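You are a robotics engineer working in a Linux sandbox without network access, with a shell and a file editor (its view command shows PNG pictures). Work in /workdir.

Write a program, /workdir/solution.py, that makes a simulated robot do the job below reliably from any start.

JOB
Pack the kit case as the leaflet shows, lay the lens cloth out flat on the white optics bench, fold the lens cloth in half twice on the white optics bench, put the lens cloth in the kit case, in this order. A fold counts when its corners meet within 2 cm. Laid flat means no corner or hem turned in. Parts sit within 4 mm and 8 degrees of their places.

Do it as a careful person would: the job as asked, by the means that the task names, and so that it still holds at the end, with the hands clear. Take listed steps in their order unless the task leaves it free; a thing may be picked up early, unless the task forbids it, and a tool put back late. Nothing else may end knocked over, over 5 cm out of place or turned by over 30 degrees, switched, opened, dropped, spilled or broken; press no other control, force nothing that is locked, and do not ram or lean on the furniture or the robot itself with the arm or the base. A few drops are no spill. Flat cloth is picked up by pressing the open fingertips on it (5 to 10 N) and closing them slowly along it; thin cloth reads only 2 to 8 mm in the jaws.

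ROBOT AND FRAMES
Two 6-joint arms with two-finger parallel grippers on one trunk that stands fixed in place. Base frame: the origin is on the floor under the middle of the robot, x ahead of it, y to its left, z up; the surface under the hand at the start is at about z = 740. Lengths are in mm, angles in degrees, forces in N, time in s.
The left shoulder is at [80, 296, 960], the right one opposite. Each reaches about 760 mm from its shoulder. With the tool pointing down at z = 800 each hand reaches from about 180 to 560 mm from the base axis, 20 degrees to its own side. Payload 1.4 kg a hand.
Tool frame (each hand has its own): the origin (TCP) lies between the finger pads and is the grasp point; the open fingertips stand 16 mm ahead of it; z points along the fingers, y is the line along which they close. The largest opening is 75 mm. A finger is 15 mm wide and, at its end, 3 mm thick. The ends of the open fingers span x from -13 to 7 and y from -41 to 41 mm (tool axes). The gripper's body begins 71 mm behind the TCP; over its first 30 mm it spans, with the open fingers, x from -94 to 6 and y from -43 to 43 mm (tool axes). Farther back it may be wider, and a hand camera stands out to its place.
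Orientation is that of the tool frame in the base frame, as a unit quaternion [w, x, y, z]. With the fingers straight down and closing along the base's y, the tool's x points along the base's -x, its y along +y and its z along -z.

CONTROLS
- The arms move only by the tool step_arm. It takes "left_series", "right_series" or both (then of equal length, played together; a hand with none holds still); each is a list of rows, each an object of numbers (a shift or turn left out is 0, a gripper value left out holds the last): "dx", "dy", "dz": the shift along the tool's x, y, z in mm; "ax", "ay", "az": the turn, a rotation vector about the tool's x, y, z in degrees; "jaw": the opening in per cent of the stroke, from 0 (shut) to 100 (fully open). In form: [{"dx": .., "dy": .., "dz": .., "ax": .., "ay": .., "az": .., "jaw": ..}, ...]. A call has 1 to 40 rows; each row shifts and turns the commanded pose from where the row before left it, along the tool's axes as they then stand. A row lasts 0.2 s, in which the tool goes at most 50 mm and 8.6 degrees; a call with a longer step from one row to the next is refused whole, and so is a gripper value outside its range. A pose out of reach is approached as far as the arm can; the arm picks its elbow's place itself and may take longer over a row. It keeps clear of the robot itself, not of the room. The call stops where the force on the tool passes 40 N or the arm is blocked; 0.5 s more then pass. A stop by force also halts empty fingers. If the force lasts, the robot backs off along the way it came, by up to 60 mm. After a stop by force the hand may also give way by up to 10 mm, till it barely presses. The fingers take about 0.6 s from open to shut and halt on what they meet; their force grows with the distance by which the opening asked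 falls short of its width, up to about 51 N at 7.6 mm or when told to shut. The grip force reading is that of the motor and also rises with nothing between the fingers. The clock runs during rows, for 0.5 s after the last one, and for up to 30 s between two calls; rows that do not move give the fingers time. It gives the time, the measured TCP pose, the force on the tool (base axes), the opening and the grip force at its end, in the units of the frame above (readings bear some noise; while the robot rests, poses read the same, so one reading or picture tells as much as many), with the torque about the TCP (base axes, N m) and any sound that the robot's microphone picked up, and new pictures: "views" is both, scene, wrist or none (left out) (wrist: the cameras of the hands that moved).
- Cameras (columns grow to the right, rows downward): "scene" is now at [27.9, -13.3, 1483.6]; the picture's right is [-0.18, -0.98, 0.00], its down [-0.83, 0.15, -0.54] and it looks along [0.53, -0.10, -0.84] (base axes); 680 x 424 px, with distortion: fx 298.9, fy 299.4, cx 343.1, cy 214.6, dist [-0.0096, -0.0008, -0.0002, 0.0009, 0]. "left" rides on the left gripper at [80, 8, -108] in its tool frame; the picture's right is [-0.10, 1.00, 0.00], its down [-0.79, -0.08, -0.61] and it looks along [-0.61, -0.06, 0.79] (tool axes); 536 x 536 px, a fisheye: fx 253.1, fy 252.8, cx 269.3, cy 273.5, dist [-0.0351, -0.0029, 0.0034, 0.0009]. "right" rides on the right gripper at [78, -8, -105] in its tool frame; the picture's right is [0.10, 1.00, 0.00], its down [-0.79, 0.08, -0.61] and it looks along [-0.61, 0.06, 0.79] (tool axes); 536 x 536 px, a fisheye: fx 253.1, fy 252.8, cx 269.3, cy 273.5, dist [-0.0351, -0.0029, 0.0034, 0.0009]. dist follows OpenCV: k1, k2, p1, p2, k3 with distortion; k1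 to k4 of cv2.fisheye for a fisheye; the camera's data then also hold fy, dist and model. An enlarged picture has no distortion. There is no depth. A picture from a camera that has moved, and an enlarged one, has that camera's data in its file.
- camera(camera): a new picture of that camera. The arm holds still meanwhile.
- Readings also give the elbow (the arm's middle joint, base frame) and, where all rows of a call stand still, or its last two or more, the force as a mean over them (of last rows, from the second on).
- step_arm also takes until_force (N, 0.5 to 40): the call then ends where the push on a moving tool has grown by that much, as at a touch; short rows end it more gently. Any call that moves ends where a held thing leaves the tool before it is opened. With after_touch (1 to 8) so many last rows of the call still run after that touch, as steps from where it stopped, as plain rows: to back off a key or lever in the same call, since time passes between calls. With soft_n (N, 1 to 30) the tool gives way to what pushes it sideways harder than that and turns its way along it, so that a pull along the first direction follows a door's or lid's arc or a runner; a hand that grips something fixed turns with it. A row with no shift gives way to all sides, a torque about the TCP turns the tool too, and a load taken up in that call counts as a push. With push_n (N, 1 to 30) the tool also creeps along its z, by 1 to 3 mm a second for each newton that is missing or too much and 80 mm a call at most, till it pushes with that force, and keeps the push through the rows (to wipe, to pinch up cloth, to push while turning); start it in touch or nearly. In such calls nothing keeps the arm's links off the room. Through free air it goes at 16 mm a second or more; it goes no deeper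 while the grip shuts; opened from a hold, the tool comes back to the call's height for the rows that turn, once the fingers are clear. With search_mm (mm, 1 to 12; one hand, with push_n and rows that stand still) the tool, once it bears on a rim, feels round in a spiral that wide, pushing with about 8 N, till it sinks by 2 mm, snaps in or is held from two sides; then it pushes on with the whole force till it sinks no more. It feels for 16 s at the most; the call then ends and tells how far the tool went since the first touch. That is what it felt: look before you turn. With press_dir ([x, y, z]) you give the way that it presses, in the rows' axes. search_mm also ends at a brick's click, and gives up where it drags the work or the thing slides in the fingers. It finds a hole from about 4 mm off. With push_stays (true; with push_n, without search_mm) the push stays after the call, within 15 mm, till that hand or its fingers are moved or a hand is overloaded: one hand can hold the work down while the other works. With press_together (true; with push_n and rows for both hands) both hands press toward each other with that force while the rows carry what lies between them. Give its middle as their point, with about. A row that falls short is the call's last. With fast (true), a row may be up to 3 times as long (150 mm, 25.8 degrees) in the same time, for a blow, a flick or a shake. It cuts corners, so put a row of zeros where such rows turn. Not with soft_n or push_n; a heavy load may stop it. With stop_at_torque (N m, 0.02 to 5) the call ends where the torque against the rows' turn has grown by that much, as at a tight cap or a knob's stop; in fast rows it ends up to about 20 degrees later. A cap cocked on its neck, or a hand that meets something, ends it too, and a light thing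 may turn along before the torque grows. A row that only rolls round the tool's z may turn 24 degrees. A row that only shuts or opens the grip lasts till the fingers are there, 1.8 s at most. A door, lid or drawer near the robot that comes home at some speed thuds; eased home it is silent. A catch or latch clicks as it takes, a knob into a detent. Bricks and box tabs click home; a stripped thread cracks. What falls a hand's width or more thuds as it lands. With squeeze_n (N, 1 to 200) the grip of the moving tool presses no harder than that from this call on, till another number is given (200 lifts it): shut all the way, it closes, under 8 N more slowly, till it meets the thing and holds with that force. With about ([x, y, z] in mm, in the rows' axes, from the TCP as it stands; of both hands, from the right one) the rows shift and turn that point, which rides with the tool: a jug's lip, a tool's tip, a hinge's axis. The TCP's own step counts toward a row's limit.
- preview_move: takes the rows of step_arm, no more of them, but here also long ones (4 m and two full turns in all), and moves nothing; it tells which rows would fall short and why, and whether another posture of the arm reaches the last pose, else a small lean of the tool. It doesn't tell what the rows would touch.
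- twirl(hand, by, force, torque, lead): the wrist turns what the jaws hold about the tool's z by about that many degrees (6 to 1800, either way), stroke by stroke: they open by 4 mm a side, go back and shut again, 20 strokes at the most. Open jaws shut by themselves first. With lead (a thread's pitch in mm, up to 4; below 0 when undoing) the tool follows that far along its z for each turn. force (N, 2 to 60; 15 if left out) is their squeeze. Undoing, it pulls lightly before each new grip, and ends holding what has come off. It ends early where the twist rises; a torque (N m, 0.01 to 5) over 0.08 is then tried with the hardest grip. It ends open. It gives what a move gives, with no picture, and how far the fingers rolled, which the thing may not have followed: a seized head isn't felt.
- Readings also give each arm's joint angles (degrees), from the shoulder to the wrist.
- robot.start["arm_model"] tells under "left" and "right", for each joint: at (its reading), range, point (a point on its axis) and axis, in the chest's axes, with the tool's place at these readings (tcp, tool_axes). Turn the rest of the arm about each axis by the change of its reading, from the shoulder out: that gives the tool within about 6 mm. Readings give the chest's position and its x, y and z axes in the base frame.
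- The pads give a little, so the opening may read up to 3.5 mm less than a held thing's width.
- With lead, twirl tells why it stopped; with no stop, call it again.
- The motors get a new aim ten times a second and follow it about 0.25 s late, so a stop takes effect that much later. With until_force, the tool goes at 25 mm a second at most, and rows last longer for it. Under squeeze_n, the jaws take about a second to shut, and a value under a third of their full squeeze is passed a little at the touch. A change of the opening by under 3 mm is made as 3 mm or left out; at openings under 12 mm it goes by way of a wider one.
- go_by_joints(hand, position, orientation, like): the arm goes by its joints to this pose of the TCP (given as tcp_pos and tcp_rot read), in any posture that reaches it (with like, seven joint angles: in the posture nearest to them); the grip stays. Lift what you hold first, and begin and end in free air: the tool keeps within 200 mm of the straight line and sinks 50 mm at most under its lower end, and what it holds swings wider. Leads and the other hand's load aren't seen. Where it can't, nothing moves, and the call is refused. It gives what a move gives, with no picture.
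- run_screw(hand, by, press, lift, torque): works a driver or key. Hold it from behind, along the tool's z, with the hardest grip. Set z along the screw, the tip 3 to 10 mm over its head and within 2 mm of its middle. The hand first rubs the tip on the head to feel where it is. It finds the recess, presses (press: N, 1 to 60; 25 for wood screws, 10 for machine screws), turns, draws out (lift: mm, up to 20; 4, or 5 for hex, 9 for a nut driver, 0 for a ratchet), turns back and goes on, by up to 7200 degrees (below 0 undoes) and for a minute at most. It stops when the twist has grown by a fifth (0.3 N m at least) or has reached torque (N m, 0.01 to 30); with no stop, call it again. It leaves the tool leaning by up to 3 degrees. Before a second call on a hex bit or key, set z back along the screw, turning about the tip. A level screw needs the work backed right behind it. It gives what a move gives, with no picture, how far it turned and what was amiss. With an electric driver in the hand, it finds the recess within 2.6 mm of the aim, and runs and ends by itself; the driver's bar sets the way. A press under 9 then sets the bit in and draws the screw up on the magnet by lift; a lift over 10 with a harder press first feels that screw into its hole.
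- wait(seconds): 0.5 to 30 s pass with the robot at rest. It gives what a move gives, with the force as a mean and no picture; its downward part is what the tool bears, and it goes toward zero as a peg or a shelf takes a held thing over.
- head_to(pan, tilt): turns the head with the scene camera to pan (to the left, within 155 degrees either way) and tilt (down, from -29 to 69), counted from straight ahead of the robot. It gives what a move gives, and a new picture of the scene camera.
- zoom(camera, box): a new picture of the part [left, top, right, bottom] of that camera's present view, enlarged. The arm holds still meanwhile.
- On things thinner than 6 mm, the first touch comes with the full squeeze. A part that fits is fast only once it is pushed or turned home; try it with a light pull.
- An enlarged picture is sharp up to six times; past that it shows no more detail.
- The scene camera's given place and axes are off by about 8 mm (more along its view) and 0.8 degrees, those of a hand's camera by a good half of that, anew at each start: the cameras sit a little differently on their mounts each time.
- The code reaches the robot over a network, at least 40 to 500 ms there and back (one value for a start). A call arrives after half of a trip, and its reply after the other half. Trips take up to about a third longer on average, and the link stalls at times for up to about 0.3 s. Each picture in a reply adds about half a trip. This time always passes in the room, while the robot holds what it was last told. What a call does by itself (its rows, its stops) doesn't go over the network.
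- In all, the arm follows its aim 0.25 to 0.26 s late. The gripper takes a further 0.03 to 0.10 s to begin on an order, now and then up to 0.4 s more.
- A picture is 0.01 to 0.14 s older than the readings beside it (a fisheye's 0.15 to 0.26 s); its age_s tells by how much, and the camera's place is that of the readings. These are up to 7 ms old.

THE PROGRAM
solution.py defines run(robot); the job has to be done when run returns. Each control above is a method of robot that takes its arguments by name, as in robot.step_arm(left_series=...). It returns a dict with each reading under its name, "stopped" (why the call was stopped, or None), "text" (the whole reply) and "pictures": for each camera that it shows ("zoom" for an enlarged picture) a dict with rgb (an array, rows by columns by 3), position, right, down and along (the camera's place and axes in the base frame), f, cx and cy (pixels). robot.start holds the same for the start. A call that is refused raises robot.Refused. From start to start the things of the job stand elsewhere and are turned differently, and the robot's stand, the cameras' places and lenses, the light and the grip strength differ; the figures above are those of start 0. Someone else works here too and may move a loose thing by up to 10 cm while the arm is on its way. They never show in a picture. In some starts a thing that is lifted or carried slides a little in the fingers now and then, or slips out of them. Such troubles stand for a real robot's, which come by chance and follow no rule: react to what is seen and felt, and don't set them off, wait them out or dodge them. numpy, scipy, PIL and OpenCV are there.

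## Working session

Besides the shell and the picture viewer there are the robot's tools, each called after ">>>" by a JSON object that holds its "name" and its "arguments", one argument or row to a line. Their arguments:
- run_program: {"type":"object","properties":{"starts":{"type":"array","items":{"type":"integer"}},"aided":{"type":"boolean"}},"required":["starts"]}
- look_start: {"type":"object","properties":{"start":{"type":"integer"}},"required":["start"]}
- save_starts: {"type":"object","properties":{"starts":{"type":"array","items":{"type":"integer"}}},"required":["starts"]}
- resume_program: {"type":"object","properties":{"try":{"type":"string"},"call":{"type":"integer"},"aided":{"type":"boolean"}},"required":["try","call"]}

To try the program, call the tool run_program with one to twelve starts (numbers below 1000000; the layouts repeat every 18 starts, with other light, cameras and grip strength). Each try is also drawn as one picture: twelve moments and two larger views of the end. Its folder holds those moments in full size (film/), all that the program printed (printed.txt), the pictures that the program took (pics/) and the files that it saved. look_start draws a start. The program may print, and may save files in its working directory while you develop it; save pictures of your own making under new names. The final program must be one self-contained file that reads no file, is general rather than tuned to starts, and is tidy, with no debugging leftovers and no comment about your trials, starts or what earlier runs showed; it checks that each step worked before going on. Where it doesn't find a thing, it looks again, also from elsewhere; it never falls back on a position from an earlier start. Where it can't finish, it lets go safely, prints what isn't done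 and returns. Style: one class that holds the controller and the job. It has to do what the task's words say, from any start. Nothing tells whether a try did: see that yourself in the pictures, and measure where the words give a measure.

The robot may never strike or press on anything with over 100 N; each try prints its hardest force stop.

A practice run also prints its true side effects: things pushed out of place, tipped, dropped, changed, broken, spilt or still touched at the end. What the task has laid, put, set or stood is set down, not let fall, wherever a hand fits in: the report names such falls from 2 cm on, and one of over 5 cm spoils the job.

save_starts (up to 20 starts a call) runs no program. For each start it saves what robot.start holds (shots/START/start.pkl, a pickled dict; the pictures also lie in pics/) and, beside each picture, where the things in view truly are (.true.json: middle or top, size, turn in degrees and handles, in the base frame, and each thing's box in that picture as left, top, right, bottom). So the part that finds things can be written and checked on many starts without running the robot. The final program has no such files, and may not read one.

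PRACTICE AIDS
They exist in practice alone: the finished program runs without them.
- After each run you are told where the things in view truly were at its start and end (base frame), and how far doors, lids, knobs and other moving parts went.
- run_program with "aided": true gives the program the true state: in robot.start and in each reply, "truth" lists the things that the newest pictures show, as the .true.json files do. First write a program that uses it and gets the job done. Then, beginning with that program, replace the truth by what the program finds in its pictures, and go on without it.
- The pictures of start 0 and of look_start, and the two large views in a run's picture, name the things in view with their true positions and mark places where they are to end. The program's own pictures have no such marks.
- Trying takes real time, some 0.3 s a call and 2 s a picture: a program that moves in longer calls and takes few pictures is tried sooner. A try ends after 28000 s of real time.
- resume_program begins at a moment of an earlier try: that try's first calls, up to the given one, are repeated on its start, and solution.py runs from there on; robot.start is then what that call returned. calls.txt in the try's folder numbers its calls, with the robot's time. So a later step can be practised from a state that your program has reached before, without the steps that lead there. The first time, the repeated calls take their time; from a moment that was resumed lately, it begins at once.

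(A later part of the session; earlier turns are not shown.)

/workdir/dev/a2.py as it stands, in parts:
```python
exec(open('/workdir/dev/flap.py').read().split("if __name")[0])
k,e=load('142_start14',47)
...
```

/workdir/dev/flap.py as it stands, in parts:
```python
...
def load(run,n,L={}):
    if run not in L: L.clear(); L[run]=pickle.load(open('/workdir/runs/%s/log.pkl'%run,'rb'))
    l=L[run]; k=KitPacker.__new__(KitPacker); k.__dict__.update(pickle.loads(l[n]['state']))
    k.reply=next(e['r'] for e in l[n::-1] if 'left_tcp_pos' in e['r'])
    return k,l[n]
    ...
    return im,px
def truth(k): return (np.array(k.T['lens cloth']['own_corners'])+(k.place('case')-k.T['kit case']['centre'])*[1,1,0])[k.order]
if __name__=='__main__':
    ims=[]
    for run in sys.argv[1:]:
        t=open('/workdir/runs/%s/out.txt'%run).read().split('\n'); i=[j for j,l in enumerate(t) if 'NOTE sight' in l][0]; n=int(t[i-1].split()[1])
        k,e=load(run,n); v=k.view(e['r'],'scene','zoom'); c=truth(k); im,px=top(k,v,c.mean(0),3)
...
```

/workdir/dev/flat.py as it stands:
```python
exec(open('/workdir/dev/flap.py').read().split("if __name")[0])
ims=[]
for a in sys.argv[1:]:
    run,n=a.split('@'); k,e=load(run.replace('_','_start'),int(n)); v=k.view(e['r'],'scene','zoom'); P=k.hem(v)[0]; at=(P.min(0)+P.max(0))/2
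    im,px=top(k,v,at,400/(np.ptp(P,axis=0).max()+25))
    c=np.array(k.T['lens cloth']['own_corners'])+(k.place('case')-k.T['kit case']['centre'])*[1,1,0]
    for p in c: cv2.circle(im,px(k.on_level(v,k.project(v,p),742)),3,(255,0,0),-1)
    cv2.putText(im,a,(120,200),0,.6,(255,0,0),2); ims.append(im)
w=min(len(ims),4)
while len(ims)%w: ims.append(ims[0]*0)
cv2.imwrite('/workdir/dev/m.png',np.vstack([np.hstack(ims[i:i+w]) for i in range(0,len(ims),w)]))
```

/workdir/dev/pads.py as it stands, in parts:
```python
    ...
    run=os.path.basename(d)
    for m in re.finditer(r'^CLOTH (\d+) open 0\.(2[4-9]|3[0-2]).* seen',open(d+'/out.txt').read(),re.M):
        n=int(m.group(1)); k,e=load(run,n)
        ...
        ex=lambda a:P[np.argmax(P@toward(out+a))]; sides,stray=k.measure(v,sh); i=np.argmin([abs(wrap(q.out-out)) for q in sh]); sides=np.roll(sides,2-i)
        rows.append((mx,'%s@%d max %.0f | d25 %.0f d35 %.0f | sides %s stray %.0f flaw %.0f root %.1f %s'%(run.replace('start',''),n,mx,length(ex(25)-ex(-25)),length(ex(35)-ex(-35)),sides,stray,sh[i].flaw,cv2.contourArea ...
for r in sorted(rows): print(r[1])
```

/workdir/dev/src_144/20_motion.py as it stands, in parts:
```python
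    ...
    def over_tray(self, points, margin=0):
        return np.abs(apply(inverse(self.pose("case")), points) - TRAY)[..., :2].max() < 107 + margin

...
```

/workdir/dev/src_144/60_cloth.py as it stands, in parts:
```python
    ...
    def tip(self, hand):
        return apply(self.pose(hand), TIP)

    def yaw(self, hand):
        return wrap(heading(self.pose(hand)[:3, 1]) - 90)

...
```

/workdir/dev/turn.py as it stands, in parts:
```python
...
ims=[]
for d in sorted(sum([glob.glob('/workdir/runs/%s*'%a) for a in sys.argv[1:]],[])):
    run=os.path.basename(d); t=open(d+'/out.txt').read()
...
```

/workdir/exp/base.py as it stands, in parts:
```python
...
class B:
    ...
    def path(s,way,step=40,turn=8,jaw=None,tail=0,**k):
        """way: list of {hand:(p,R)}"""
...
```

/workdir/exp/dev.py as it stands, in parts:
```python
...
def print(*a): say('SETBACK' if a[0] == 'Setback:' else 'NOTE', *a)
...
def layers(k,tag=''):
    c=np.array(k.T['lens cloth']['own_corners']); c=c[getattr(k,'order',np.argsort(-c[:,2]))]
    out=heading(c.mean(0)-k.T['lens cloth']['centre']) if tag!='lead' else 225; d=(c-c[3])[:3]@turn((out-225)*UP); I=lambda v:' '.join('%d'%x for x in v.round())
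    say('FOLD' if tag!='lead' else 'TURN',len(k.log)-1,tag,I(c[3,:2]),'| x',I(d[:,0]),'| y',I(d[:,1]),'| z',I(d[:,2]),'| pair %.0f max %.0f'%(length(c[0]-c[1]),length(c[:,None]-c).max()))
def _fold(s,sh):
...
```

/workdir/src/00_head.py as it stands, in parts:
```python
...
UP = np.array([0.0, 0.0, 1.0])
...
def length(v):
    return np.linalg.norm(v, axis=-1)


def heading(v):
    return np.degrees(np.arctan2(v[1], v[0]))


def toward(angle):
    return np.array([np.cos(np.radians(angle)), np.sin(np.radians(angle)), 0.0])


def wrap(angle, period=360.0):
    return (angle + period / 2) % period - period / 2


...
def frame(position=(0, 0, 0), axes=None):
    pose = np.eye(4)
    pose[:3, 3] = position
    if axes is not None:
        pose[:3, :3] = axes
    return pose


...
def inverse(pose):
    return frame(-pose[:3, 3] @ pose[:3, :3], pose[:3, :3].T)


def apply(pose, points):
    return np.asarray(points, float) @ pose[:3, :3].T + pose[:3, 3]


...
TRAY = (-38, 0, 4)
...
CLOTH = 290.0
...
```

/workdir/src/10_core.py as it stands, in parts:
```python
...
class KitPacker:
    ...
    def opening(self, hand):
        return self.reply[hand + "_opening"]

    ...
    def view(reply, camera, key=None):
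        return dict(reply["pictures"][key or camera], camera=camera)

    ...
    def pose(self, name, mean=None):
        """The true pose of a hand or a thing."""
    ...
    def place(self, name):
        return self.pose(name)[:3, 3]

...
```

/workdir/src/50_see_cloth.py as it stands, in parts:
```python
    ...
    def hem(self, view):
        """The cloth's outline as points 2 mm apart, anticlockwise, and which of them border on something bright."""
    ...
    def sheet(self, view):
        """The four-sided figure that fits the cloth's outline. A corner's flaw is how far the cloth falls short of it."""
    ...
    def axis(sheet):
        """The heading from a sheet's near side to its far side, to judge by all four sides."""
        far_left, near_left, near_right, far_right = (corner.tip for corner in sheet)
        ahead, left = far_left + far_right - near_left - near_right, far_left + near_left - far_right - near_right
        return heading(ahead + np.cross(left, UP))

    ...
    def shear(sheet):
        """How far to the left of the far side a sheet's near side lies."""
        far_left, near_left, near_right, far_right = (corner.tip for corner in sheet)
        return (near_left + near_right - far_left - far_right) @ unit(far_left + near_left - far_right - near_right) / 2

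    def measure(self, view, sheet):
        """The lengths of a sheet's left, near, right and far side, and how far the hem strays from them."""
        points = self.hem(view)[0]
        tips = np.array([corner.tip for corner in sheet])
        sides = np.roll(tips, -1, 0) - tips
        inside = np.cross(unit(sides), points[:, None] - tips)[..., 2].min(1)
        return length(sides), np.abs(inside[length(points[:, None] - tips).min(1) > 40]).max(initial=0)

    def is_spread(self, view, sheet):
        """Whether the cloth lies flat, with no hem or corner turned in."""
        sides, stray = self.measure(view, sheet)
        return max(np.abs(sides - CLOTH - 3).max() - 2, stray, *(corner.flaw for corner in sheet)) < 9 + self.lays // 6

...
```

View /workdir/dev/m.png

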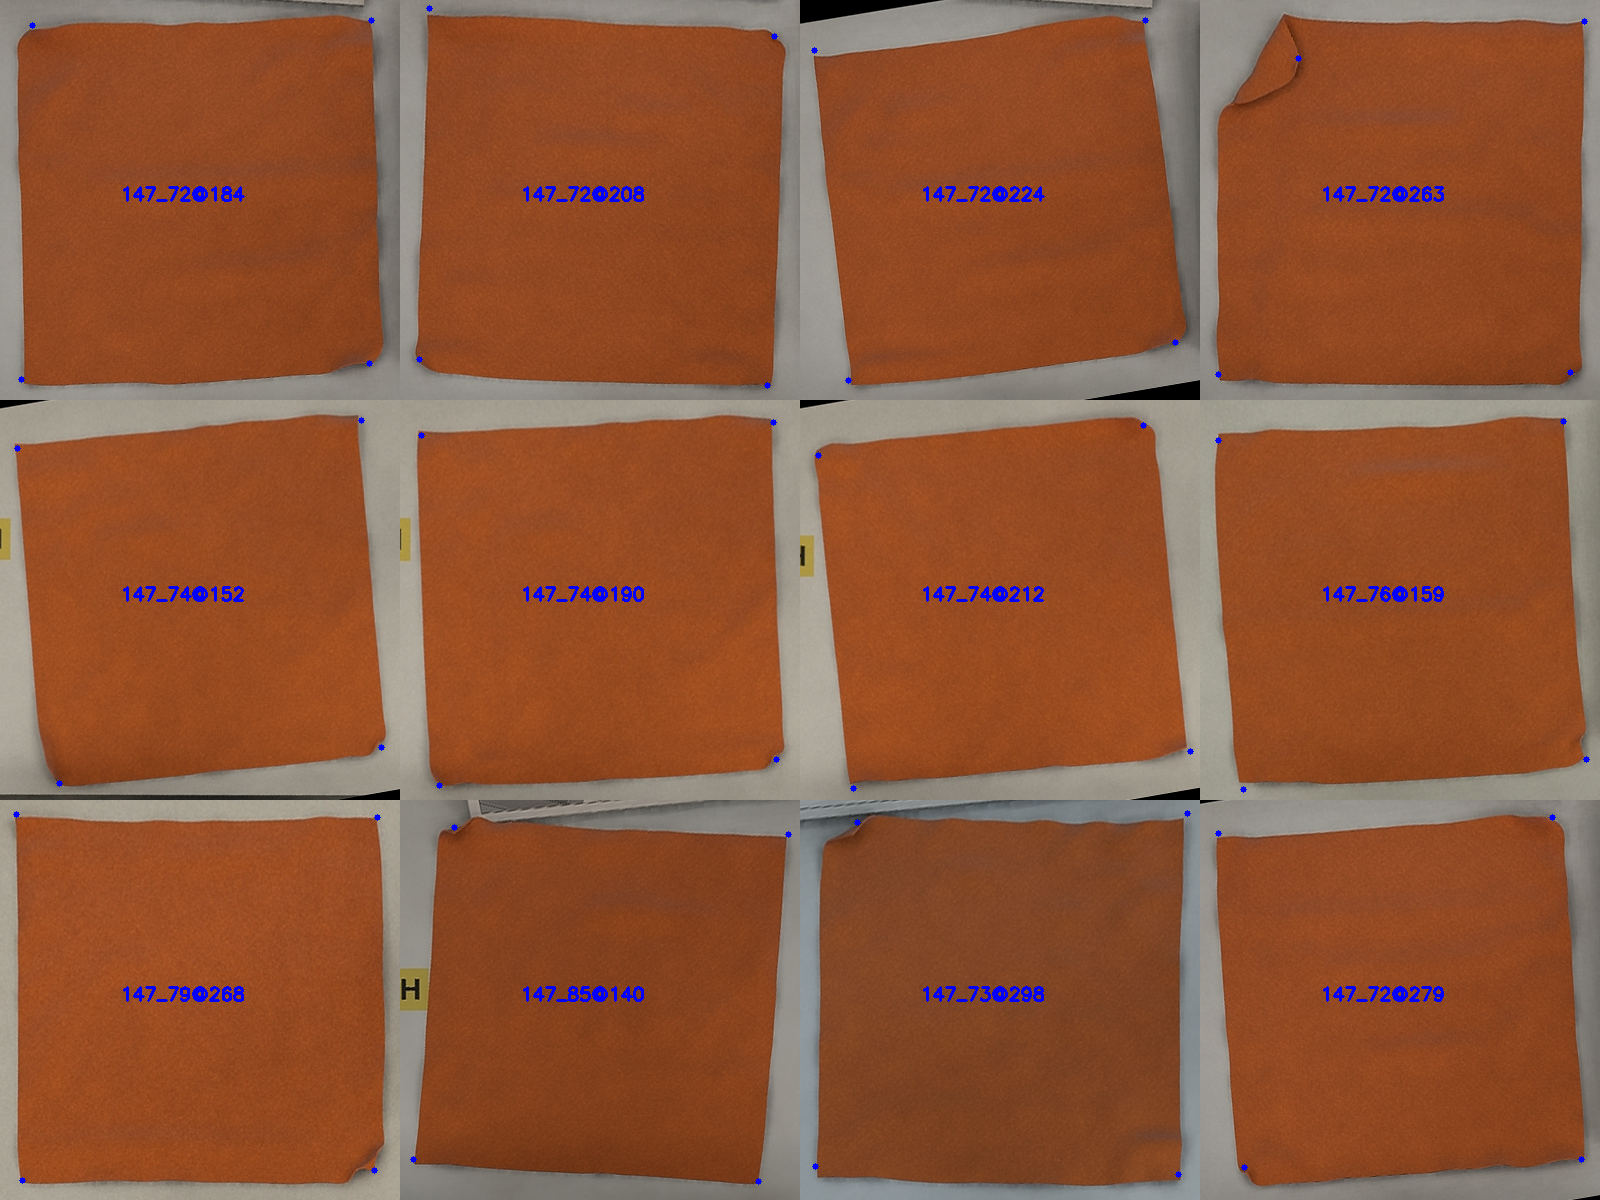

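```bash
cd /workdir && cat > dev/flat2.py <<'E'
exec(open('/workdir/dev/flap.py').read().split("if __name")[0])
import os
first=True
for d in sorted(sum([glob.glob('/workdir/runs/%s*'%a) for a in sys.argv[1:]],[])):
    run=os.path.basename(d)
    for m in re.finditer(r'^CLOTH (\d+) open (0\.9[5-9]|1\.).* seen',open(d+'/out.txt').read(),re.M):
        n=int(m.group(1)); k,e=load(run,n); v=k.view(e['r'],'scene','zoom'); sh=k.sheet(v); sides,stray=k.measure(v,sh); T=k.T['lens cloth']
        if first: print(T); first=False
        c=np.array(T['own_corners'])+(k.place('case')-k.T['kit case']['centre'])*[1,1,0]
        c=np.array([c[np.argmin(length(c-q.tip))] for q in sh])
        print(run.replace('start',''),n,k.is_spread(v,sh),'sides',sides,'stray %.0f'%stray,'flaw',np.array([q.flaw for q in sh]),'z',c[:,2]-740,'in',np.array([(q.tip-p)@toward(q.out) for p,q in zip(c,sh)]),'shear %.0f'%k.shear(sh))
E
python3 dev/flat2.py 147
```

```text
{'name': 'lens cloth', 'centre': [446.0, 86.0, 742.0], 'corners': [[311.0, -55.0, 741.0], [594.0, -56.0, 741.0], [588.0, 223.0, 744.0], [296.0, 231.0, 746.0]], 'top_z': 754.0, 'own_corners': [[296.0, 231.0, 746.0], [588.0, 223.0, 744.0], [594.0, -56.0, 741.0], [311.0, -55.0, 741.0]], 'lies_open': 0.98}
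147_72 184 False sides [298. 294. 293. 291.] stray 6 flaw [13.  1.  9.  7.] z [4. 6. 1. 1.] in [13. -0. 10.  3.] shear 1
147_72 208 False sides [300. 295. 295. 294.] stray 3 flaw [ 2. 10.  1. 10.] z [ 8. 13.  3.  8.] in [ 2. 11.  1. 13.] shear -1
147_72 224 False sides [292. 296. 301. 292.] stray 5 flaw [ 1.  3.  8. 13.] z [1. 8. 1. 1.] in [-4.  3.  9.  7.] shear 5
147_72 263 False sides [294. 290. 295. 262.] stray 25 flaw [14.  2.  8.  3.] z [12.  1. 10.  5.] in [50.  3.  9.  2.] shear 19
147_72 279 False sides [293. 294. 297. 295.] stray 3 flaw [ 3. 11.  4. 11.] z [ 5. 11.  4.  5.] in [ 1. 15.  4. 11.] shear 2
147_72 301 False sides [295. 295. 295. 296.] stray 5 flaw [ 9.  4. 12.  1.] z [14.  1. 13.  3.] in [16.  4. 12. -2.] shear -4
147_73 154 True sides [296. 294. 293. 293.] stray 3 flaw [5. 4. 2. 4.] z [8. 6. 1. 1.] in [ 3.  7.  5. -5.] shear 3
147_73 161 True sides [295. 296. 296. 293.] stray 4 flaw [6. 3. 4. 3.] z [8. 5. 1. 1.] in [ 3.  5.  6. -6.] shear -7
147_73 298 False sides [291. 292. 290. 294.] stray 3 flaw [22.  1.  5.  0.] z [21.  1.  4.  7.] in [39.  4.  6. -6.] shear -5
147_74 136 False sides [282. 295. 298. 259.] stray 10 flaw [ 8.  1.  1. 10.] z [9. 1. 1. 1.] in [ 5. -2. -6. 13.] shear 12
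147_74 152 False sides [296. 295. 294. 293.] stray 2 flaw [ 0. 13. 11.  4.] z [ 2. 14.  9.  2.] in [ 3. 11.  6.  2.] shear 4
147_74 190 False sides [293. 294. 295. 294.] stray 2 flaw [ 2.  6. 13.  6.] z [ 1. 13. 13.  2.] in [4. 4. 9. 4.] shear 4
147_74 212 False sides [294. 294. 299. 296.] stray 2 flaw [ 5.  2.  8. 11.] z [ 1.  9. 11.  3.] in [ 7. -2. -0. 14.] shear -4
147_76 159 False sides [294. 291. 295. 294.] stray 5 flaw [7. 2. 9. 4.] z [1. 1. 3. 1.] in [ 8. -1.  5.  3.] shear -8
147_76 175 True sides [297. 297. 291. 293.] stray 3 flaw [4. 5. 3. 6.] z [ 1.  1.  5. 12.] in [ 6.  1. -4. 15.] shear 2
147_76 182 True sides [296. 298. 293. 293.] stray 3 flaw [4. 4. 3. 5.] z [ 1.  1.  5. 12.] in [ 6.  0. -3. 14.] shear -4
147_79 268 False sides [292. 294. 296. 294.] stray 3 flaw [ 1.  3. 13.  4.] z [13.  1.  5.  1.] in [ 5.  3. 10.  1.] shear -0
147_79 285 True sides [293. 295. 294. 292.] stray 2 flaw [ 1.  4.  3. 10.] z [3. 1. 1. 8.] in [-2.  4.  1. 13.] shear 3
147_79 292 True sides [294. 294. 292. 295.] stray 3 flaw [3. 3. 4. 9.] z [2. 1. 1. 8.] in [-0.  3.  3. 12.] shear -5
147_80 151 True sides [290. 293. 292. 293.] stray 3 flaw [1. 2. 2. 8.] z [ 2.  7.  1. 23.] in [-7.  1.  2. 12.] shear 7
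147_80 158 True sides [291. 297. 296. 295.] stray 2 flaw [1. 2. 2. 6.] z [ 2.  7.  1. 22.] in [-5.  1.  3.  9.] shear -3
147_81 140 True sides [296. 297. 292. 294.] stray 2 flaw [4. 4. 6. 1.] z [ 1.  3. 10.  1.] in [-3.  3.  8. -2.] shear 2
147_81 147 True sides [295. 299. 295. 294.] stray 3 flaw [5. 3. 8. 2.] z [1. 3. 9. 1.] in [-3.  2. 10. -2.] shear -5
147_81 216 True sides [291. 293. 289. 291.] stray 5 flaw [3. 3. 5. 4.] z [ 5.  1. 12.  1.] in [-8.  1.  4.  0.] shear 6
147_81 223 True sides [290. 294. 291. 293.] stray 2 flaw [1. 2. 5. 3.] z [ 5.  1. 11.  1.] in [-7.  1.  4.  0.] shear -2
147_82 284 True sides [294. 288. 296. 296.] stray 5 flaw [7. 2. 5. 6.] z [11.  8.  1.  1.] in [22. -3. -2.  7.] shear -3
147_82 291 True sides [293. 292. 298. 295.] stray 4 flaw [8. 2. 5. 5.] z [10.  8.  1.  1.] in [21. -3. -2.  6.] shear -6
147_84 156 True sides [293. 297. 295. 290.] stray 4 flaw [3. 3. 4. 4.] z [2. 3. 1. 4.] in [ 3. -4. -0.  7.] shear 4
147_84 163 True sides [293. 299. 297. 292.] stray 4 flaw [3. 3. 5. 4.] z [2. 2. 1. 3.] in [ 4. -3.  1.  6.] shear -2
147_84 275 False sides [282. 293. 282. 295.] stray 10 flaw [32.  1.  4.  2.] z [13.  1. 16.  5.] in [75. -6. -3.  6.] shear 1
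147_84 292 True sides [289. 295. 292. 295.] stray 5 flaw [1. 3. 4. 4.] z [8. 1. 6. 2.] in [ 4. -6. -2.  6.] shear 3
147_84 299 True sides [286. 297. 294. 294.] stray 4 flaw [1. 4. 5. 3.] z [8. 1. 5. 2.] in [ 4. -6.  0.  6.] shear -7
147_85 140 False sides [296. 292. 295. 295.] stray 4 flaw [14.  0.  2.  1.] z [21.  1.  1.  1.] in [30.  1.  2. -4.] shear 3
147_85 156 True sides [292. 296. 294. 293.] stray 4 flaw [1. 4. 2. 1.] z [1. 1. 7. 1.] in [-3.  4.  0. -5.] shear -2
147_85 163 True sides [290. 297. 294. 290.] stray 4 flaw [2. 5. 3. 1.] z [1. 1. 7. 1.] in [-3.  3.  2. -6.] shear -8
147_87 132 True sides [296. 295. 293. 294.] stray 5 flaw [3. 3. 2. 4.] z [16.  1.  1.  8.] in [10. -2.  0.  8.] shear -8
147_87 281 True sides [293. 297. 290. 296.] stray 5 flaw [2. 2. 4. 1.] z [1. 8. 1. 1.] in [ 0. -4.  2.  2.] shear -5
147_88 237 False sides [295. 297. 289. 286.] stray 5 flaw [ 2.  2. 14.  2.] z [16.  6.  8.  2.] in [ 8.  2. 21. -1.] shear -5
147_88 254 True sides [293. 294. 291. 294.] stray 3 flaw [1. 4. 4. 8.] z [1. 2. 7. 3.] in [-6.  5.  6.  9.] shear 1
147_88 261 True sides [290. 296. 293. 293.] stray 5 flaw [1. 3. 4. 7.] z [1. 1. 7. 3.] in [-5.  4.  6.  8.] shear -6
```

```bash
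cd /workdir && python3 dev/flat.py 147_73@226 147_81@279 147_80@225 147_85@230 147_76@247 147_81@175 147_84@193 147_88@289; for s in 73:226 81:279 80:225 85:230 76:247; do python3 - <<E
exec(open('/workdir/dev/flap.py').read().split("if __name")[0])
k,e=load('147_start${s%:*}',${s#*:}); c=truth(k); tray=k.pose('case')@frame(TRAY); print('$s',apply(inverse(tray),c).round().tolist(), 'tray',tray[:3,3],'head %.0f'%heading(tray[:3,0]),k.T['lens cloth']['top_z'])
E
done
```

```text
73:226 [[9.0, 99.0, 16.0], [-1.0, 107.0, 19.0], [12.0, 106.0, 10.0], [13.0, 106.0, 8.0]] tray [ 472. -344.  744.] head 1 781.0
81:279 [[7.0, 105.0, 29.0], [2.0, 106.0, 26.0], [12.0, 106.0, 23.0], [16.0, 106.0, 15.0]] tray [ 397. -293.  744.] head 1 785.0
80:225 [[31.0, 104.0, 16.0], [12.0, 106.0, 24.0], [31.0, 105.0, 11.0], [31.0, 106.0, 10.0]] tray [ 356. -448.  744.] head 0 768.0
85:230 [[46.0, 72.0, 18.0], [44.0, 68.0, 15.0], [57.0, 74.0, 7.0], [59.0, 70.0, 2.0]] tray [ 368. -403.  744.] head 0 768.0
76:247 [[40.0, 77.0, 7.0], [37.0, 81.0, 6.0], [51.0, 77.0, 10.0], [53.0, 76.0, 1.0]] tray [ 413. -261.  744.] head -1 761.0
```

View /workdir/dev/m.png

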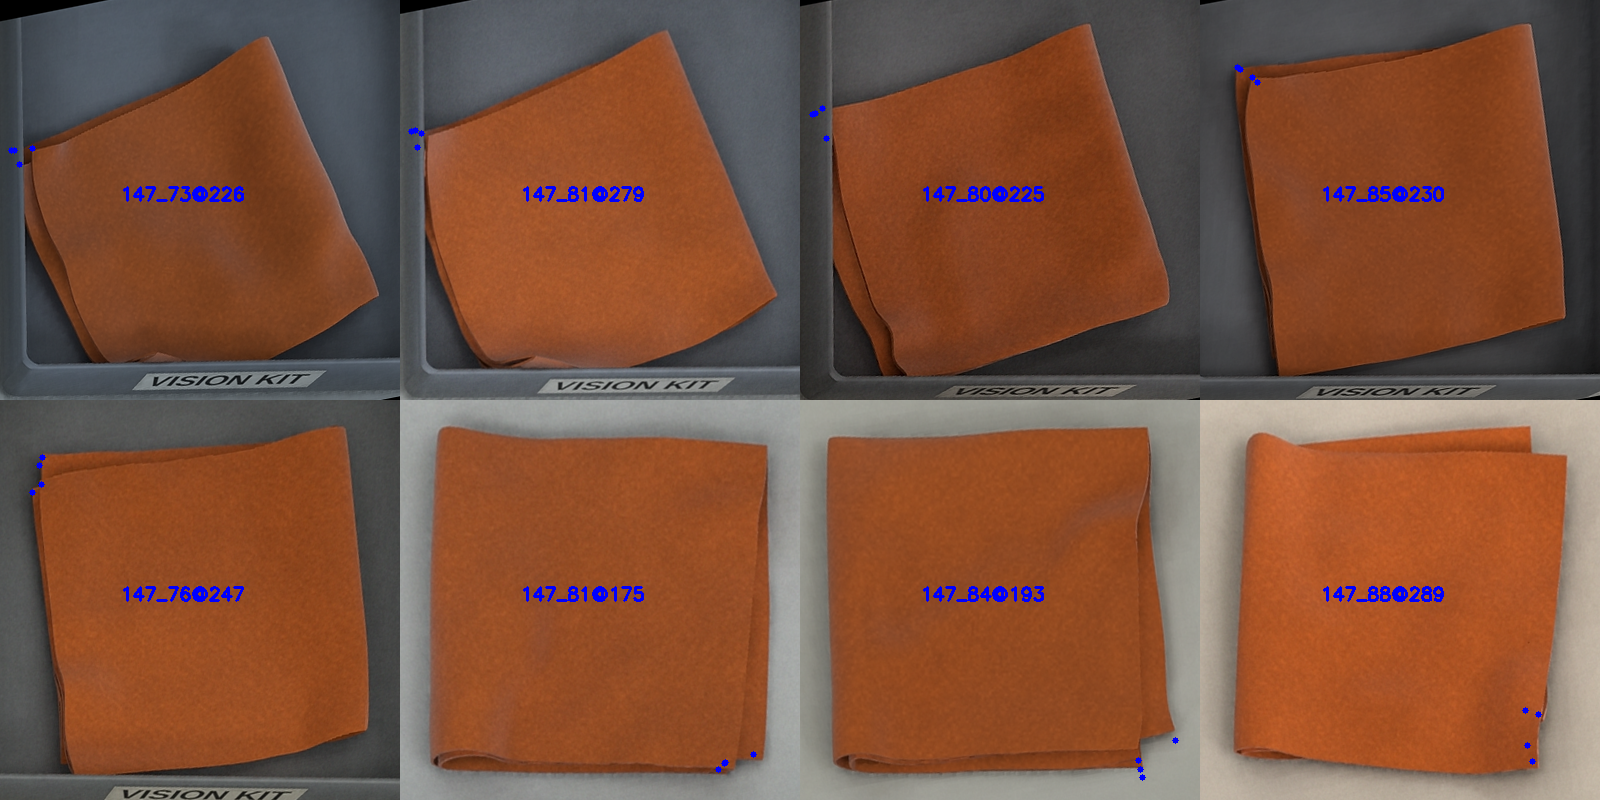

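```bash
cd /workdir && cat > dev/stow.py <<'E'
exec(open('/workdir/dev/flap.py').read().split("if __name")[0])
for a in sys.argv[1:]:
    run,n=a.split('@'); run=run.replace('_','_start'); n=int(n); print(a)
    for i in range(n-13,n+1):
        k,e=load(run,i)
        if 'left_tcp_pos' not in e['r'] and i<n: continue
        tray=k.pose('case')@frame(TRAY); c=apply(inverse(tray),truth(k)); t=apply(inverse(tray),k.tip('right')); fresh=any(x.get('name')=='lens cloth' for x in e['r'].get('truth',[]) ) if isinstance(e['r'].get('truth'),list) else bool(e['r'].get('truth'))
        print(' ',i,'tip',t,'yaw %.0f tilt %.0f open %.1f'%(k.yaw('right'),np.degrees(np.arccos(-k.pose('right')[2,2])),k.opening('right')),(c.mean(0),'max %.0f'%length(c[:,None]-c).max()) if fresh else '')
E
python3 dev/stow.py 147_73@226 147_81@279 147_85@230 147_76@247; cat dev/rows.py | head -20
```

```text
147_73@226
  214 tip [  7. 248.  58.] yaw 2 tilt 3 open 48.1 (array([ 13., 451.,  -0.]), 'max 19')
  215 tip [  5. 247.  55.] yaw 2 tilt 3 open 48.1 (array([ 13., 451.,  -0.]), 'max 19')
  216 tip [  5. 247.  25.] yaw 2 tilt 3 open 48.1 (array([ 13., 451.,  -0.]), 'max 19')
  217 tip [  6. 252.  -0.] yaw 2 tilt 4 open 48.1 (array([ 13., 452.,  -0.]), 'max 19')
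  218 tip [  7. 250.  -2.] yaw 2 tilt 4 open 48.1 (array([ 13., 451.,  -0.]), 'max 19')
  219 tip [  6. 268.   1.] yaw 2 tilt 4 open 2.9 (array([ 14., 440.,  -0.]), 'max 19')
  220 tip [  5. 267.  10.] yaw 2 tilt 4 open 2.7 (array([ 14., 439.,  -0.]), 'max 18')
  221 tip [-60. -62.  18.] yaw -38 tilt 6 open 2.7 (array([  8., 104.,  14.]), 'max 18')
  222 tip [-61. -64.  18.] yaw -39 tilt 6 open 35.7 (array([  8., 104.,  14.]), 'max 18')
  223 tip [-61. -65.  87.] yaw -38 tilt 5 open 35.7 (array([  8., 104.,  13.]), 'max 18')
  224 tip [-229. -172.  219.] yaw -31 tilt 6 open 35.7 (array([  8., 104.,  13.]), 'max 18')
  225 tip [-229. -172.  220.] yaw -30 tilt 6 open 35.7 (array([  8., 104.,  13.]), 'max 18')
  226 tip [-229. -172.  220.] yaw -30 tilt 6 open 35.7 (array([  8., 104.,  13.]), 'max 18')
147_81@279
  267 tip [-13. 193.  58.] yaw -11 tilt 4 open 48.1 (array([ 30., 395.,   2.]), 'max 11')
  268 tip [-14. 196.  57.] yaw -11 tilt 4 open 48.1 (array([ 30., 395.,   2.]), 'max 11')
  269 tip [-15. 197.  22.] yaw -11 tilt 3 open 48.1 (array([ 30., 395.,   2.]), 'max 11')
  270 tip [-16. 200.   1.] yaw -12 tilt 4 open 48.1 (array([ 30., 395.,   2.]), 'max 11')
  271 tip [-15. 199.  -1.] yaw -12 tilt 4 open 48.1 (array([ 30., 395.,   2.]), 'max 11')
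  272 tip [-10. 218.   0.] yaw -12 tilt 4 open 3.9 (array([ 31., 391.,   2.]), 'max 12')
  273 tip [-11. 216.   8.] yaw -11 tilt 4 open 3.9 (array([ 31., 392.,   2.]), 'max 13')
  274 tip [-57. -61.  19.] yaw -39 tilt 6 open 3.6 (array([  9., 106.,  23.]), 'max 18')
  275 tip [-59. -63.  17.] yaw -39 tilt 7 open 36.4 (array([  9., 106.,  23.]), 'max 18')
  276 tip [-60. -64.  82.] yaw -39 tilt 7 open 36.4 (array([  9., 106.,  23.]), 'max 18')
  277 tip [-151. -228.  220.] yaw -30 tilt 7 open 36.4 (array([  9., 106.,  23.]), 'max 18')
  278 tip [-150. -229.  220.] yaw -30 tilt 7 open 36.4 (array([  9., 106.,  23.]), 'max 18')
  279 tip [-150. -229.  220.] yaw -30 tilt 7 open 36.4 (array([  9., 106.,  23.]), 'max 18')
147_85@230
  218 tip [  3. 307.  56.] yaw 1 tilt 4 open 48.3 (array([  5., 509.,   4.]), 'max 14')
  219 tip [ -0. 306.  53.] yaw 1 tilt 4 open 48.3 (array([  5., 509.,   4.]), 'max 14')
  220 tip [ -0. 307.  24.] yaw 1 tilt 4 open 48.3 (array([  5., 509.,   4.]), 'max 14')
  221 tip [ -1. 310.   1.] yaw 1 tilt 4 open 48.3 (array([  5., 509.,   4.]), 'max 15')
  222 tip [ -3. 309.  -4.] yaw 1 tilt 4 open 48.1 (array([  5., 508.,   4.]), 'max 14')
  223 tip [ -3. 324.  -0.] yaw 1 tilt 3 open 3.7 (array([ 11., 493.,   4.]), 'max 12')
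  224 tip [ -4. 323.   9.] yaw 1 tilt 3 open 3.7 (array([ 11., 493.,   3.]), 'max 13')
  225 tip [-56. -62.  19.] yaw -38 tilt 7 open 3.5 (array([51., 71., 11.]), 'max 21')
  226 tip [-58. -63.  19.] yaw -39 tilt 7 open 36.1 (array([51., 71., 10.]), 'max 21')
  227 tip [-58. -62.  85.] yaw -39 tilt 6 open 36.1 (array([51., 71., 10.]), 'max 21')
  228 tip [-119. -115.  216.] yaw -30 tilt 3 open 36.1 (array([51., 71., 10.]), 'max 21')
  229 tip [-119. -116.  217.] yaw -30 tilt 3 open 36.1 (array([51., 71., 10.]), 'max 21')
  230 tip [-119. -116.  217.] yaw -30 tilt 3 open 36.1 (array([51., 71., 10.]), 'max 21')
147_76@247
  235 tip [  1. 188.  56.] yaw 1 tilt 4 open 48.4 (array([-16., 388.,   1.]), 'max 17')
  236 tip [ -0. 189.  56.] yaw 1 tilt 4 open 48.4 (array([-16., 388.,   1.]), 'max 17')
  237 tip [ -2. 189.  26.] yaw 1 tilt 4 open 48.4 (array([-16., 388.,   1.]), 'max 17')
  238 tip [ -1. 191.   1.] yaw 1 tilt 4 open 48.4 (array([-16., 388.,   1.]), 'max 17')
  239 tip [ -2. 190.  -3.] yaw 1 tilt 4 open 48.5 (array([-16., 388.,   1.]), 'max 17')
  240 tip [ -3. 208.  -0.] yaw 1 tilt 4 open 3.3 (array([-10., 375.,   0.]), 'max 16')
  241 tip [ -5. 207.   9.] yaw 1 tilt 4 open 3.3 (array([-10., 375.,   1.]), 'max 16')
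  242 tip [-61. -56.  17.] yaw -40 tilt 5 open 3.2 (array([45., 78.,  6.]), 'max 17')
  243 tip [-61. -57.  17.] yaw -40 tilt 6 open 36.1 (array([45., 78.,  6.]), 'max 17')
  244 tip [-63. -55.  82.] yaw -40 tilt 5 open 36.1 (array([45., 78.,  6.]), 'max 17')
  245 tip [-159. -261.  216.] yaw -30 tilt 3 open 36.1 (array([45., 78.,  6.]), 'max 17')
  246 tip [-158. -261.  216.] yaw -30 tilt 3 open 36.1 (array([45., 78.,  6.]), 'max 17')
  247 tip [-158. -261.  216.] yaw -30 tilt 3 open 36.1 (array([45., 78.,  6.]), 'max 17')
import sys,glob,cv2,numpy as np
# rows.py width cols run:first:last ... (square-ish crops)
w=int(sys.argv[1]); cols=int(sys.argv[2]); tiles=[]
for a in sys.argv[3:]:
    r,*s=a.split(':'); fs=sorted(glob.glob('/workdir/runs/%s/c[0-9]*.png'%r.replace('_','_start')))
    if s: fs=fs[int(s[0] or 0):int(s[1]) if len(s)>1 and s[1] else None]
    for i,f in enumerate(fs):
        im=cv2.resize(cv2.imread(f),(w,w*424//680),interpolation=cv2.INTER_AREA)
        if i==0: cv2.putText(im,'s'+r.split('_')[1],(2,im.shape[0]-5),0,.6,(0,0,255),2)
        tiles.append(im)
    while len(tiles)%cols: tiles.append(tiles[-1]*0)
cv2.imwrite('/workdir/dev/m.png',np.vstack([np.hstack(tiles[i:i+cols]) for i in range(0,len(tiles),cols)]))
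```

```bash
cd /workdir && cat > dev/padv.py <<'E'
exec(open('/workdir/dev/flap.py').read().split("if __name")[0])
import os
for d in sorted(sum([glob.glob('/workdir/runs/%s*'%a) for a in sys.argv[1:]],[])):
    run=os.path.basename(d)
    for m in re.finditer(r'^CLOTH (\d+) open 0\.(2[4-9]|3[0-2]).* seen',open(d+'/out.txt').read(),re.M):
        n=int(m.group(1)); k,e=load(run,n)
        if not hasattr(k,'order'): continue
        c=truth(k); mx=length(c[:,None]-c).max()
        if mx>70: continue
        v=k.view(e['r'],'scene','zoom'); P=k.hem(v)[0]; sh=k.sheet(v); mid=np.mean([q.tip for q in sh],0); out=heading(c.mean(0)-mid); out+=wrap(k.axis(sh)+45-out,90)
        A=np.array([toward(out-45),toward(out+45),UP]); r=(c-c[3])@A.T
        print('%s@%d max %.0f'%(run.replace('start',''),n,mx),' '.join('(%3.0f %3.0f %2.0f)'%tuple(x) for x in r[:3]),'z0 %.0f'%(c[3,2]-740),'out %.0f'%out,'T'*int(k.over_tray(P,20)))
E
python3 dev/padv.py 147; grep -n "order" exp/dev.py | cut -c1-260; python3 dev/turn.py 147 | cut -c1-250; grep -h "FOLD1" runs/147*/out.txt | cut -c1-150
```

```text
147_73@189 max 19 ( -0  -7  8) ( -5  10  1) (  0   2  2) z0 1 out -133 
147_73@200 max 19 (  1  -8  8) ( -4   9  1) (  0   1  2) z0 1 out 75 
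147_73@211 max 19 (  1  -7  8) ( -4  10  1) (  1   2  2) z0 1 out 91 
147_73@226 max 18 ( -6  -6  8) (-13   5 11) ( -1  -1  2) z0 12 out 64 T
147_76@210 max 17 ( -9   2  6) (-16   4  4) ( -1   3  6) z0 1 out -132 
147_76@221 max 16 ( -8   2  6) (-15   4  4) ( -1   3  5) z0 1 out 74 
147_76@232 max 17 ( -8   2  6) (-16   4  4) ( -1   3  6) z0 1 out 91 
147_76@247 max 17 (-13   2  6) (-15   7  5) ( -2   1  9) z0 5 out 51 T
147_80@188 max 21 ( -3  -2 13) (-10  15  3) (  0   0  2) z0 1 out -136 
147_80@199 max 21 ( -1  -2 13) ( -9  14  3) ( -0  -1  2) z0 1 out 74 
147_80@210 max 21 ( -1  -1 13) ( -9  15  3) (  0   0  2) z0 1 out 90 
147_80@225 max 24 ( -1  -2  6) (-18   5 14) ( -0  -1  1) z0 14 out 61 T
147_81@175 max 17 ( -0   3  9) ( -6  16  2) ( -2   3  1) z0 1 out -136 
147_81@253 max 13 ( -4  10  3) (-10   9  1) (  0   5  3) z0 4 out -132 
147_81@264 max 11 ( -4   4  5) ( -9   7  1) ( -0   4  3) z0 4 out 78 
147_81@279 max 18 ( -9   2 14) (-13   4 11) ( -4   1  8) z0 19 out 62 T
147_84@193 max 22 ( -6  -2  5) (-14  16  5) ( -3  -1  2) z0 1 out -132 
147_85@193 max 15 ( -6  -2 11) (-12  -4  7) ( -1   5  5) z0 2 out -132 
147_85@204 max 14 ( -5  -2 10) (-11  -5  7) ( -1   4  5) z0 2 out 74 
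147_85@215 max 14 ( -5  -1 11) (-11  -4  7) ( -1   5  4) z0 2 out 90 
147_85@230 max 21 (-13   4 16) (-14   0 13) ( -1   4  5) z0 6 out 54 T
147_87@162 max 14 ( -1   0 13) ( -5  -1  5) (  3   7  1) z0 1 out -134 
147_88@289 max 28 ( 27   4  7) ( 19   2  5) (  4   6  4) z0 11 out -137 
136:    c=np.array(k.T['lens cloth']['own_corners']); c=c[getattr(k,'order',np.argsort(-c[:,2]))]
142:        try: s.order=[np.flatnonzero(m)[0] for m in (far&left,~far&left,~far&~left,far&~left)]; say('NOTE fold',len(s.log)-1,'z',c[s.order,2]-740)
147:    if 'lens cloth' in s.T and hasattr(s,'order'):
148:        c=np.array(s.T['lens cloth']['own_corners'])[s.order]; say('FOLD1',len(s.log)-1,'inner-outer L',c[1]-c[0],'R',c[2]-c[3],'hem-edge %.0f'%(c[3,0]-s.front_edge))
159:    if hasattr(s,'order') and 'lens cloth' in s.T and not getattr(s,'turning',0) and s.T['lens cloth']['lies_open']<.35: layers(s)
start73 a245 n22 r1 tip[-21.  25.] T-42 R-6 | a250 n14 r1 tip[-12.  14.] T-28 R-6 | a258 n1 r7 tip[3. 3.] T2 R-6
start76 a246 n22 r1 tip[-22.  29.] T-33 R-4 | a251 n11 r1 tip[-11.  19.] T-18 R-4 | a258 n3 r2 tip[0. 2.] T9 R-8
start80 a245 n14 r3 tip[-14.  22.] T-20 R2 | a249 n8 r5 tip[-8. 17.] T-13 R1 | a254 n1 r15 tip[ 2. -0.] T10 R-2
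start81 a245 n23 r2 tip[-23.  29.] T-33 R2 | a250 n14 r6 tip[-14.  19.] T-21 R2 | a257 n0 r16 tip[2. 0.] T7 R2
start81 a245 n28 r1 tip[-28.  26.] T-37 R2 | a251 n13 r2 tip[-13.  11.] T-17 R2 | a260 n3 r6 tip[2. 5.] T10 R-1
start84 a246 n22 r0 tip[-22.  38.] T-35 R-2 | a250 n9 r1 tip[-9. 20.] T-15 R1 | a257 n0 r15 tip[2. 1.] T11 R-3
start85 a245 n12 r0 tip[-12.  28.] T-27 R-9 | a248 n7 r0 tip[-7. 21.] T-20 R-9 | a255 n0 r0 tip[0. 7.] T2 R-11
start87 a245 n9 r1 tip[-8. 29.] T-20 R-5 | a248 n6 r3 tip[-6. 30.] T-19 R-5 | a253 n-2 r3 tip[ 4. -2.] T-0 R-7
start88 a247 n33 r2 tip[-33.  22.] T-35 R13 | a253 n16 r7 tip[-16.   4.] T-17 R14 | a260 n1 r14 tip[-1. -7.] T-16 R15
FOLD1 170 inner-outer L [-3.  1.  8.] R [-1.  0.  2.] hem-edge 37
FOLD1 191 inner-outer L [-2. -4.  1.] R [ 1. -3. 10.] hem-edge 30
FOLD1 303 inner-outer L [-1. -3.  2.] R [-5. -1.  9.] hem-edge 41
FOLD1 169 inner-outer L [-2. -3.  6.] R [-1.  1.  2.] hem-edge 37
FOLD1 156 inner-outer L [-1.  0.  3.] R [3. 0. 9.] hem-edge 52
FOLD1 234 inner-outer L [-2. -6.  2.] R [ 0. -5.  6.] hem-edge 56
FOLD1 302 inner-outer L [-6.  2.  3.] R [-2.  3.  0.] hem-edge 37
FOLD1 174 inner-outer L [0. 3. 4.] R [3. 2. 2.] hem-edge 46
FOLD1 310 inner-outer L [ -5. -10.   0.] R [-1. -1.  5.] hem-edge 48
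FOLD1 174 inner-outer L [-3. -9.  0.] R [ 0. -4.  7.] hem-edge 27
FOLD1 143 inner-outer L [-2. -6.  2.] R [-3. -7.  0.] hem-edge 47
FOLD1 292 inner-outer L [-4. -6.  7.] R [0. 0. 2.] hem-edge 44
FOLD1 270 inner-outer L [ 1. -9.  2.] R [-6. -5.  5.] hem-edge 63
```

```bash
cd /workdir && cat dev/slant.py | cut -c1-300; python3 dev/slant.py 147 | cut -c1-200; python3 dev/slant.py 144 | cut -c1-200; diff <(sed -n 3,24p dev/src_144/80_fold.py) <(sed -n 3,24p src/80_fold.py) | head -40
```

```text
exec(open('/workdir/dev/flap.py').read().split("if __name")[0])
import os
def shear(k):
    c=np.array(k.T['lens cloth']['own_corners']); far,left=((c-c.mean(0))[:,:2]>0).T
    c=c[[np.flatnonzero(m)[0] for m in (far&left,~far&left,~far&~left,far&~left)]]; lat=unit((c[0]+c[1]-c[2]-c[3])*[1,1,0])
    return np.array([(c[1]-c[0])@lat,(c[2]-c[3])@lat]),c
def seen(k,e):
    P=k.hem(k.view(e['r'],'scene','zoom'))[0]; q=np.array([x.tip for x in k.sheet(k.view(e['r'],'scene','zoom'))]); return (q[1]+q[2]-q[0]-q[3])@unit(q[0]+q[1]-q[2]-q[3])/2
for d in sorted(sum([glob.glob('/workdir/runs/%s*'%a) for a in sys.argv[1:]],[])):
    run=os.path.basename(d); t=open(d+'/out.txt').read()
    for m in re.finditer(r'^STEP (\d+) (slant|smooth).*?^CLOTH (\d+)',t,re.M|re.S):
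        n,n2=int(m.group(1)),int(m.group(3))
        if n2-n<5: continue
        k,e=load(run,n+1); a,c0=shear(k); s0=seen(*load(run,n)); k,e=load(run,n2); b,c1=shear(k); s1=seen(k,e)
        T=[np.array([load(run,n+i)[0].tip(h) for h in SIDE]) for i in (2,3)]; u=unit((T[0][0]-T[0][1]))
        print(run[4:],n,m.group(2),a,'->',b,'seen %.0f %.0f'%(s0,s1),'z',T[0][:,2]-740,T[1][:,2]-740,'run',(T[1]-T[0])@u,'cloth',(c1-c0)[[0,2]]@u)
start73 154 slant [12.  2.] -> [ 6. -4.] seen 3 -7 z [7. 2.] [2. 2.] run [ 10. -11.] cloth [-1. -7.]
start76 175 slant [ -2. -13.] -> [ -6. -18.] seen 2 -4 z [6. 2.] [2. 2.] run [11. -8.] cloth [ 1. -4.]
start79 285 slant [ -4. -14.] -> [-10. -18.] seen 3 -5 z [4. 2.] [6. 2.] run [ 12. -16.] cloth [4. 1.]
start80 151 slant [ -1. -10.] -> [ -6. -15.] seen 7 -3 z [6. 3.] [3. 3.] run [ 10. -10.] cloth [ 3. -4.]
start81 140 slant [3. 6.] -> [-1. -0.] seen 2 -5 z [5. 1.] [3. 2.] run [ 7. -7.] cloth [-1. -6.]
start81 216 slant [3. 1.] -> [-4. -6.] seen 6 -2 z [2. 2.] [4. 1.] run [ 10. -11.] cloth [-0. -6.]
start82 284 slant [12.  4.] -> [12. -2.] seen -3 -6 z [4. 2.] [0. 2.] run [10. -9.] cloth [-2. -6.]
start84 156 slant [ 7. -0.] -> [ 3. -4.] seen 4 -2 z [3. 2.] [3. 3.] run [10. -7.] cloth [-0. -5.]
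start84 292 slant [3. 5.] -> [-5. -3.] seen 3 -7 z [9. 4.] [5. 2.] run [ 12. -12.] cloth [ 1. -4.]
start85 156 slant [-4. -2.] -> [-8. -6.] seen -2 -8 z [6. 1.] [1. 2.] run [  8. -10.] cloth [-3. -4.]
start88 254 slant [ -9. -10.] -> [-13. -17.] seen 1 -6 z [0. 3.] [2. 3.] run [ 14. -10.] cloth [-1. -5.]
start54 177 slant [3. 2.] -> [-2. -4.] seen 0 -8 z [4. 2.] [4. 2.] run [  9. -11.] cloth [-4. -7.]
start55 144 slant [7. 2.] -> [-1. -2.] seen 6 -3 z [6. 2.] [4. 3.] run [ 9. -9.] cloth [ 5. -3.]
start56 148 slant [ -4. -16.] -> [ -5. -20.] seen -5 -10 z [7. 1.] [-0.  2.] run [13. -9.] cloth [-3. -4.]
start57 132 slant [ -7. -20.] -> [ -6. -22.] seen -6 -10 z [5. 2.] [1. 2.] run [ 9. -7.] cloth [-4. -5.]
start57 228 smooth [-18. -12.] -> [5. 8.] seen -4 25 z [2. 7.] [2. 4.] run [43.  1.] cloth [14. 15.]
start57 252 slant [-2.  0.] -> [-1. -4.] seen -5 -8 z [6. 2.] [0. 2.] run [ 10. -12.] cloth [-4. -5.]
start58 162 slant [4. 3.] -> [-2. -2.] seen -1 -10 z [7. 2.] [2. 3.] run [ 10. -12.] cloth [-4. -7.]
start59 131 slant [ -6. -19.] -> [ -9. -19.] seen -4 -7 z [3. 3.] [3. 2.] run [11. -9.] cloth [-1. -3.]
start59 258 smooth [-7. -9.] -> [-28. -30.] seen -7 -28 z [3. 1.] [2. 2.] run [ -2. -45.] cloth [-14. -21.]
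start60 136 slant [  2. -15.] -> [ -2. -15.] seen -4 -8 z [8. 3.] [1. 4.] run [  8. -13.] cloth [ 0. -1.]
start62 140 slant [-9. -9.] -> [ -7. -10.] seen -9 -10 z [8. 3.] [1. 3.] run [ 11. -10.] cloth [-6. -6.]
start65 164 slant [ -3. -15.] -> [-10. -16.] seen -4 -10 z [8. 2.] [3. 3.] run [  7. -12.] cloth [2. 0.]
start67 204 slant [-5. -3.] -> [-12. -10.] seen -2 -10 z [4. 2.] [-0.  2.] run [  9. -13.] cloth [-6. -7.]
start68 201 slant [ -2. -11.] -> [ -6. -18.] seen -7 -11 z [5. 2.] [4. 2.] run [ 9. -9.] cloth [-1. -6.]
start71 198 smooth [19. 13.] -> [-4. -6.] seen 3 -30 z [6. 2.] [1. 2.] run [ -3. -36.] cloth [-11. -16.]
start71 222 slant [0. 5.] -> [-6. -0.] seen 3 -4 z [3. 1.] [0. 2.] run [ 8. -8.] cloth [4. 1.]
3,4c3,19
<         """Draws one diagonal out a little. That makes up for the outer layer's longer way round the second fold."""
<         self.stroke((sheet.far_left, sheet.near_right), (5, 5), (PULL, PULL))
---
>         """Shut fingertips draw one diagonal out, so that the near hem lies a little to the right of the far one.
> 
>         That makes up for the outer layer's longer way round the second fold.
>         """
>         ends = (sheet.far_left, sheet.near_right) if self.shear(sheet) > -8 else (sheet.near_left, sheet.far_right)
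>         along, ways = unit(ends[0].tip - ends[1].tip), {}
>         for (hand, side), end in zip(SIDE.items(), ends):
>             options = ([self.upright(hand, end.tip - side * back * along, side * yaw) for back in (55, 41, 41)]
>                        for yaw in (0, -30, 30, -60, 60, -90, 90))
>             ways[hand] = next((way for way in options if all(pose is not None for pose in way)), None)
>             if ways[hand] is None:
>                 return
>         self.travel({hand: [shifted(way[0], lift * UP) for lift in (100, 25)] for hand, way in ways.items()}, jaw=0)
>         self.move({hand: way[:1] for hand, way in ways.items()}, pace=8, relative=True)
>         self.follow({hand: [self.loaded(hand, pose, TIP, force) for pose, force in zip(way, (5, 5, 0))]
>                      for hand, way in ways.items()}, 5)
>         self.lift(SIDE, 70)
8,22d22
<         ahead, inset, span = self.axis(sheet), 14, 46
<         ends = {"left": sheet.far_left.tip + sheet.near_left.tip, "right": sheet.far_right.tip + sheet.near_right.tip}
<         spots = {hand: ends[hand] / 2 - side * inset * toward(ahead + 90) for hand, side in SIDE.items()}
<         skew = ahead + PHI
<         self.pinch({hand: Pinch(spots[hand] + span / 2 * toward(skew), skew + 180, skew - 90 * side, span, 0, 0)
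<                     for hand, side in SIDE.items()}, 0)
<         x, y, edge = (self.tip("left") + self.tip("right"))[0] / 2, min(self.front_edge - 110, 140), self.front_edge
<         width = length(self.tip("left") - self.tip("right")) + 14
<         def both(pace, *way):
<             self.lead({hand: [(np.array([x, y + side * width / 2, BENCH + z]), -90 * side) for x, z in way]
<                        for hand, side in SIDE.items()}, pace, rest=1)
<         self.lift(SIDE, 60)
<         both(18, (x, 120), (x - 40, 175))
<         both(22, (edge - 30, 175), (edge - 30, 95))
<         both(16, (edge + 40, 85), (edge + 120, 50), (edge + 165, 12))
```

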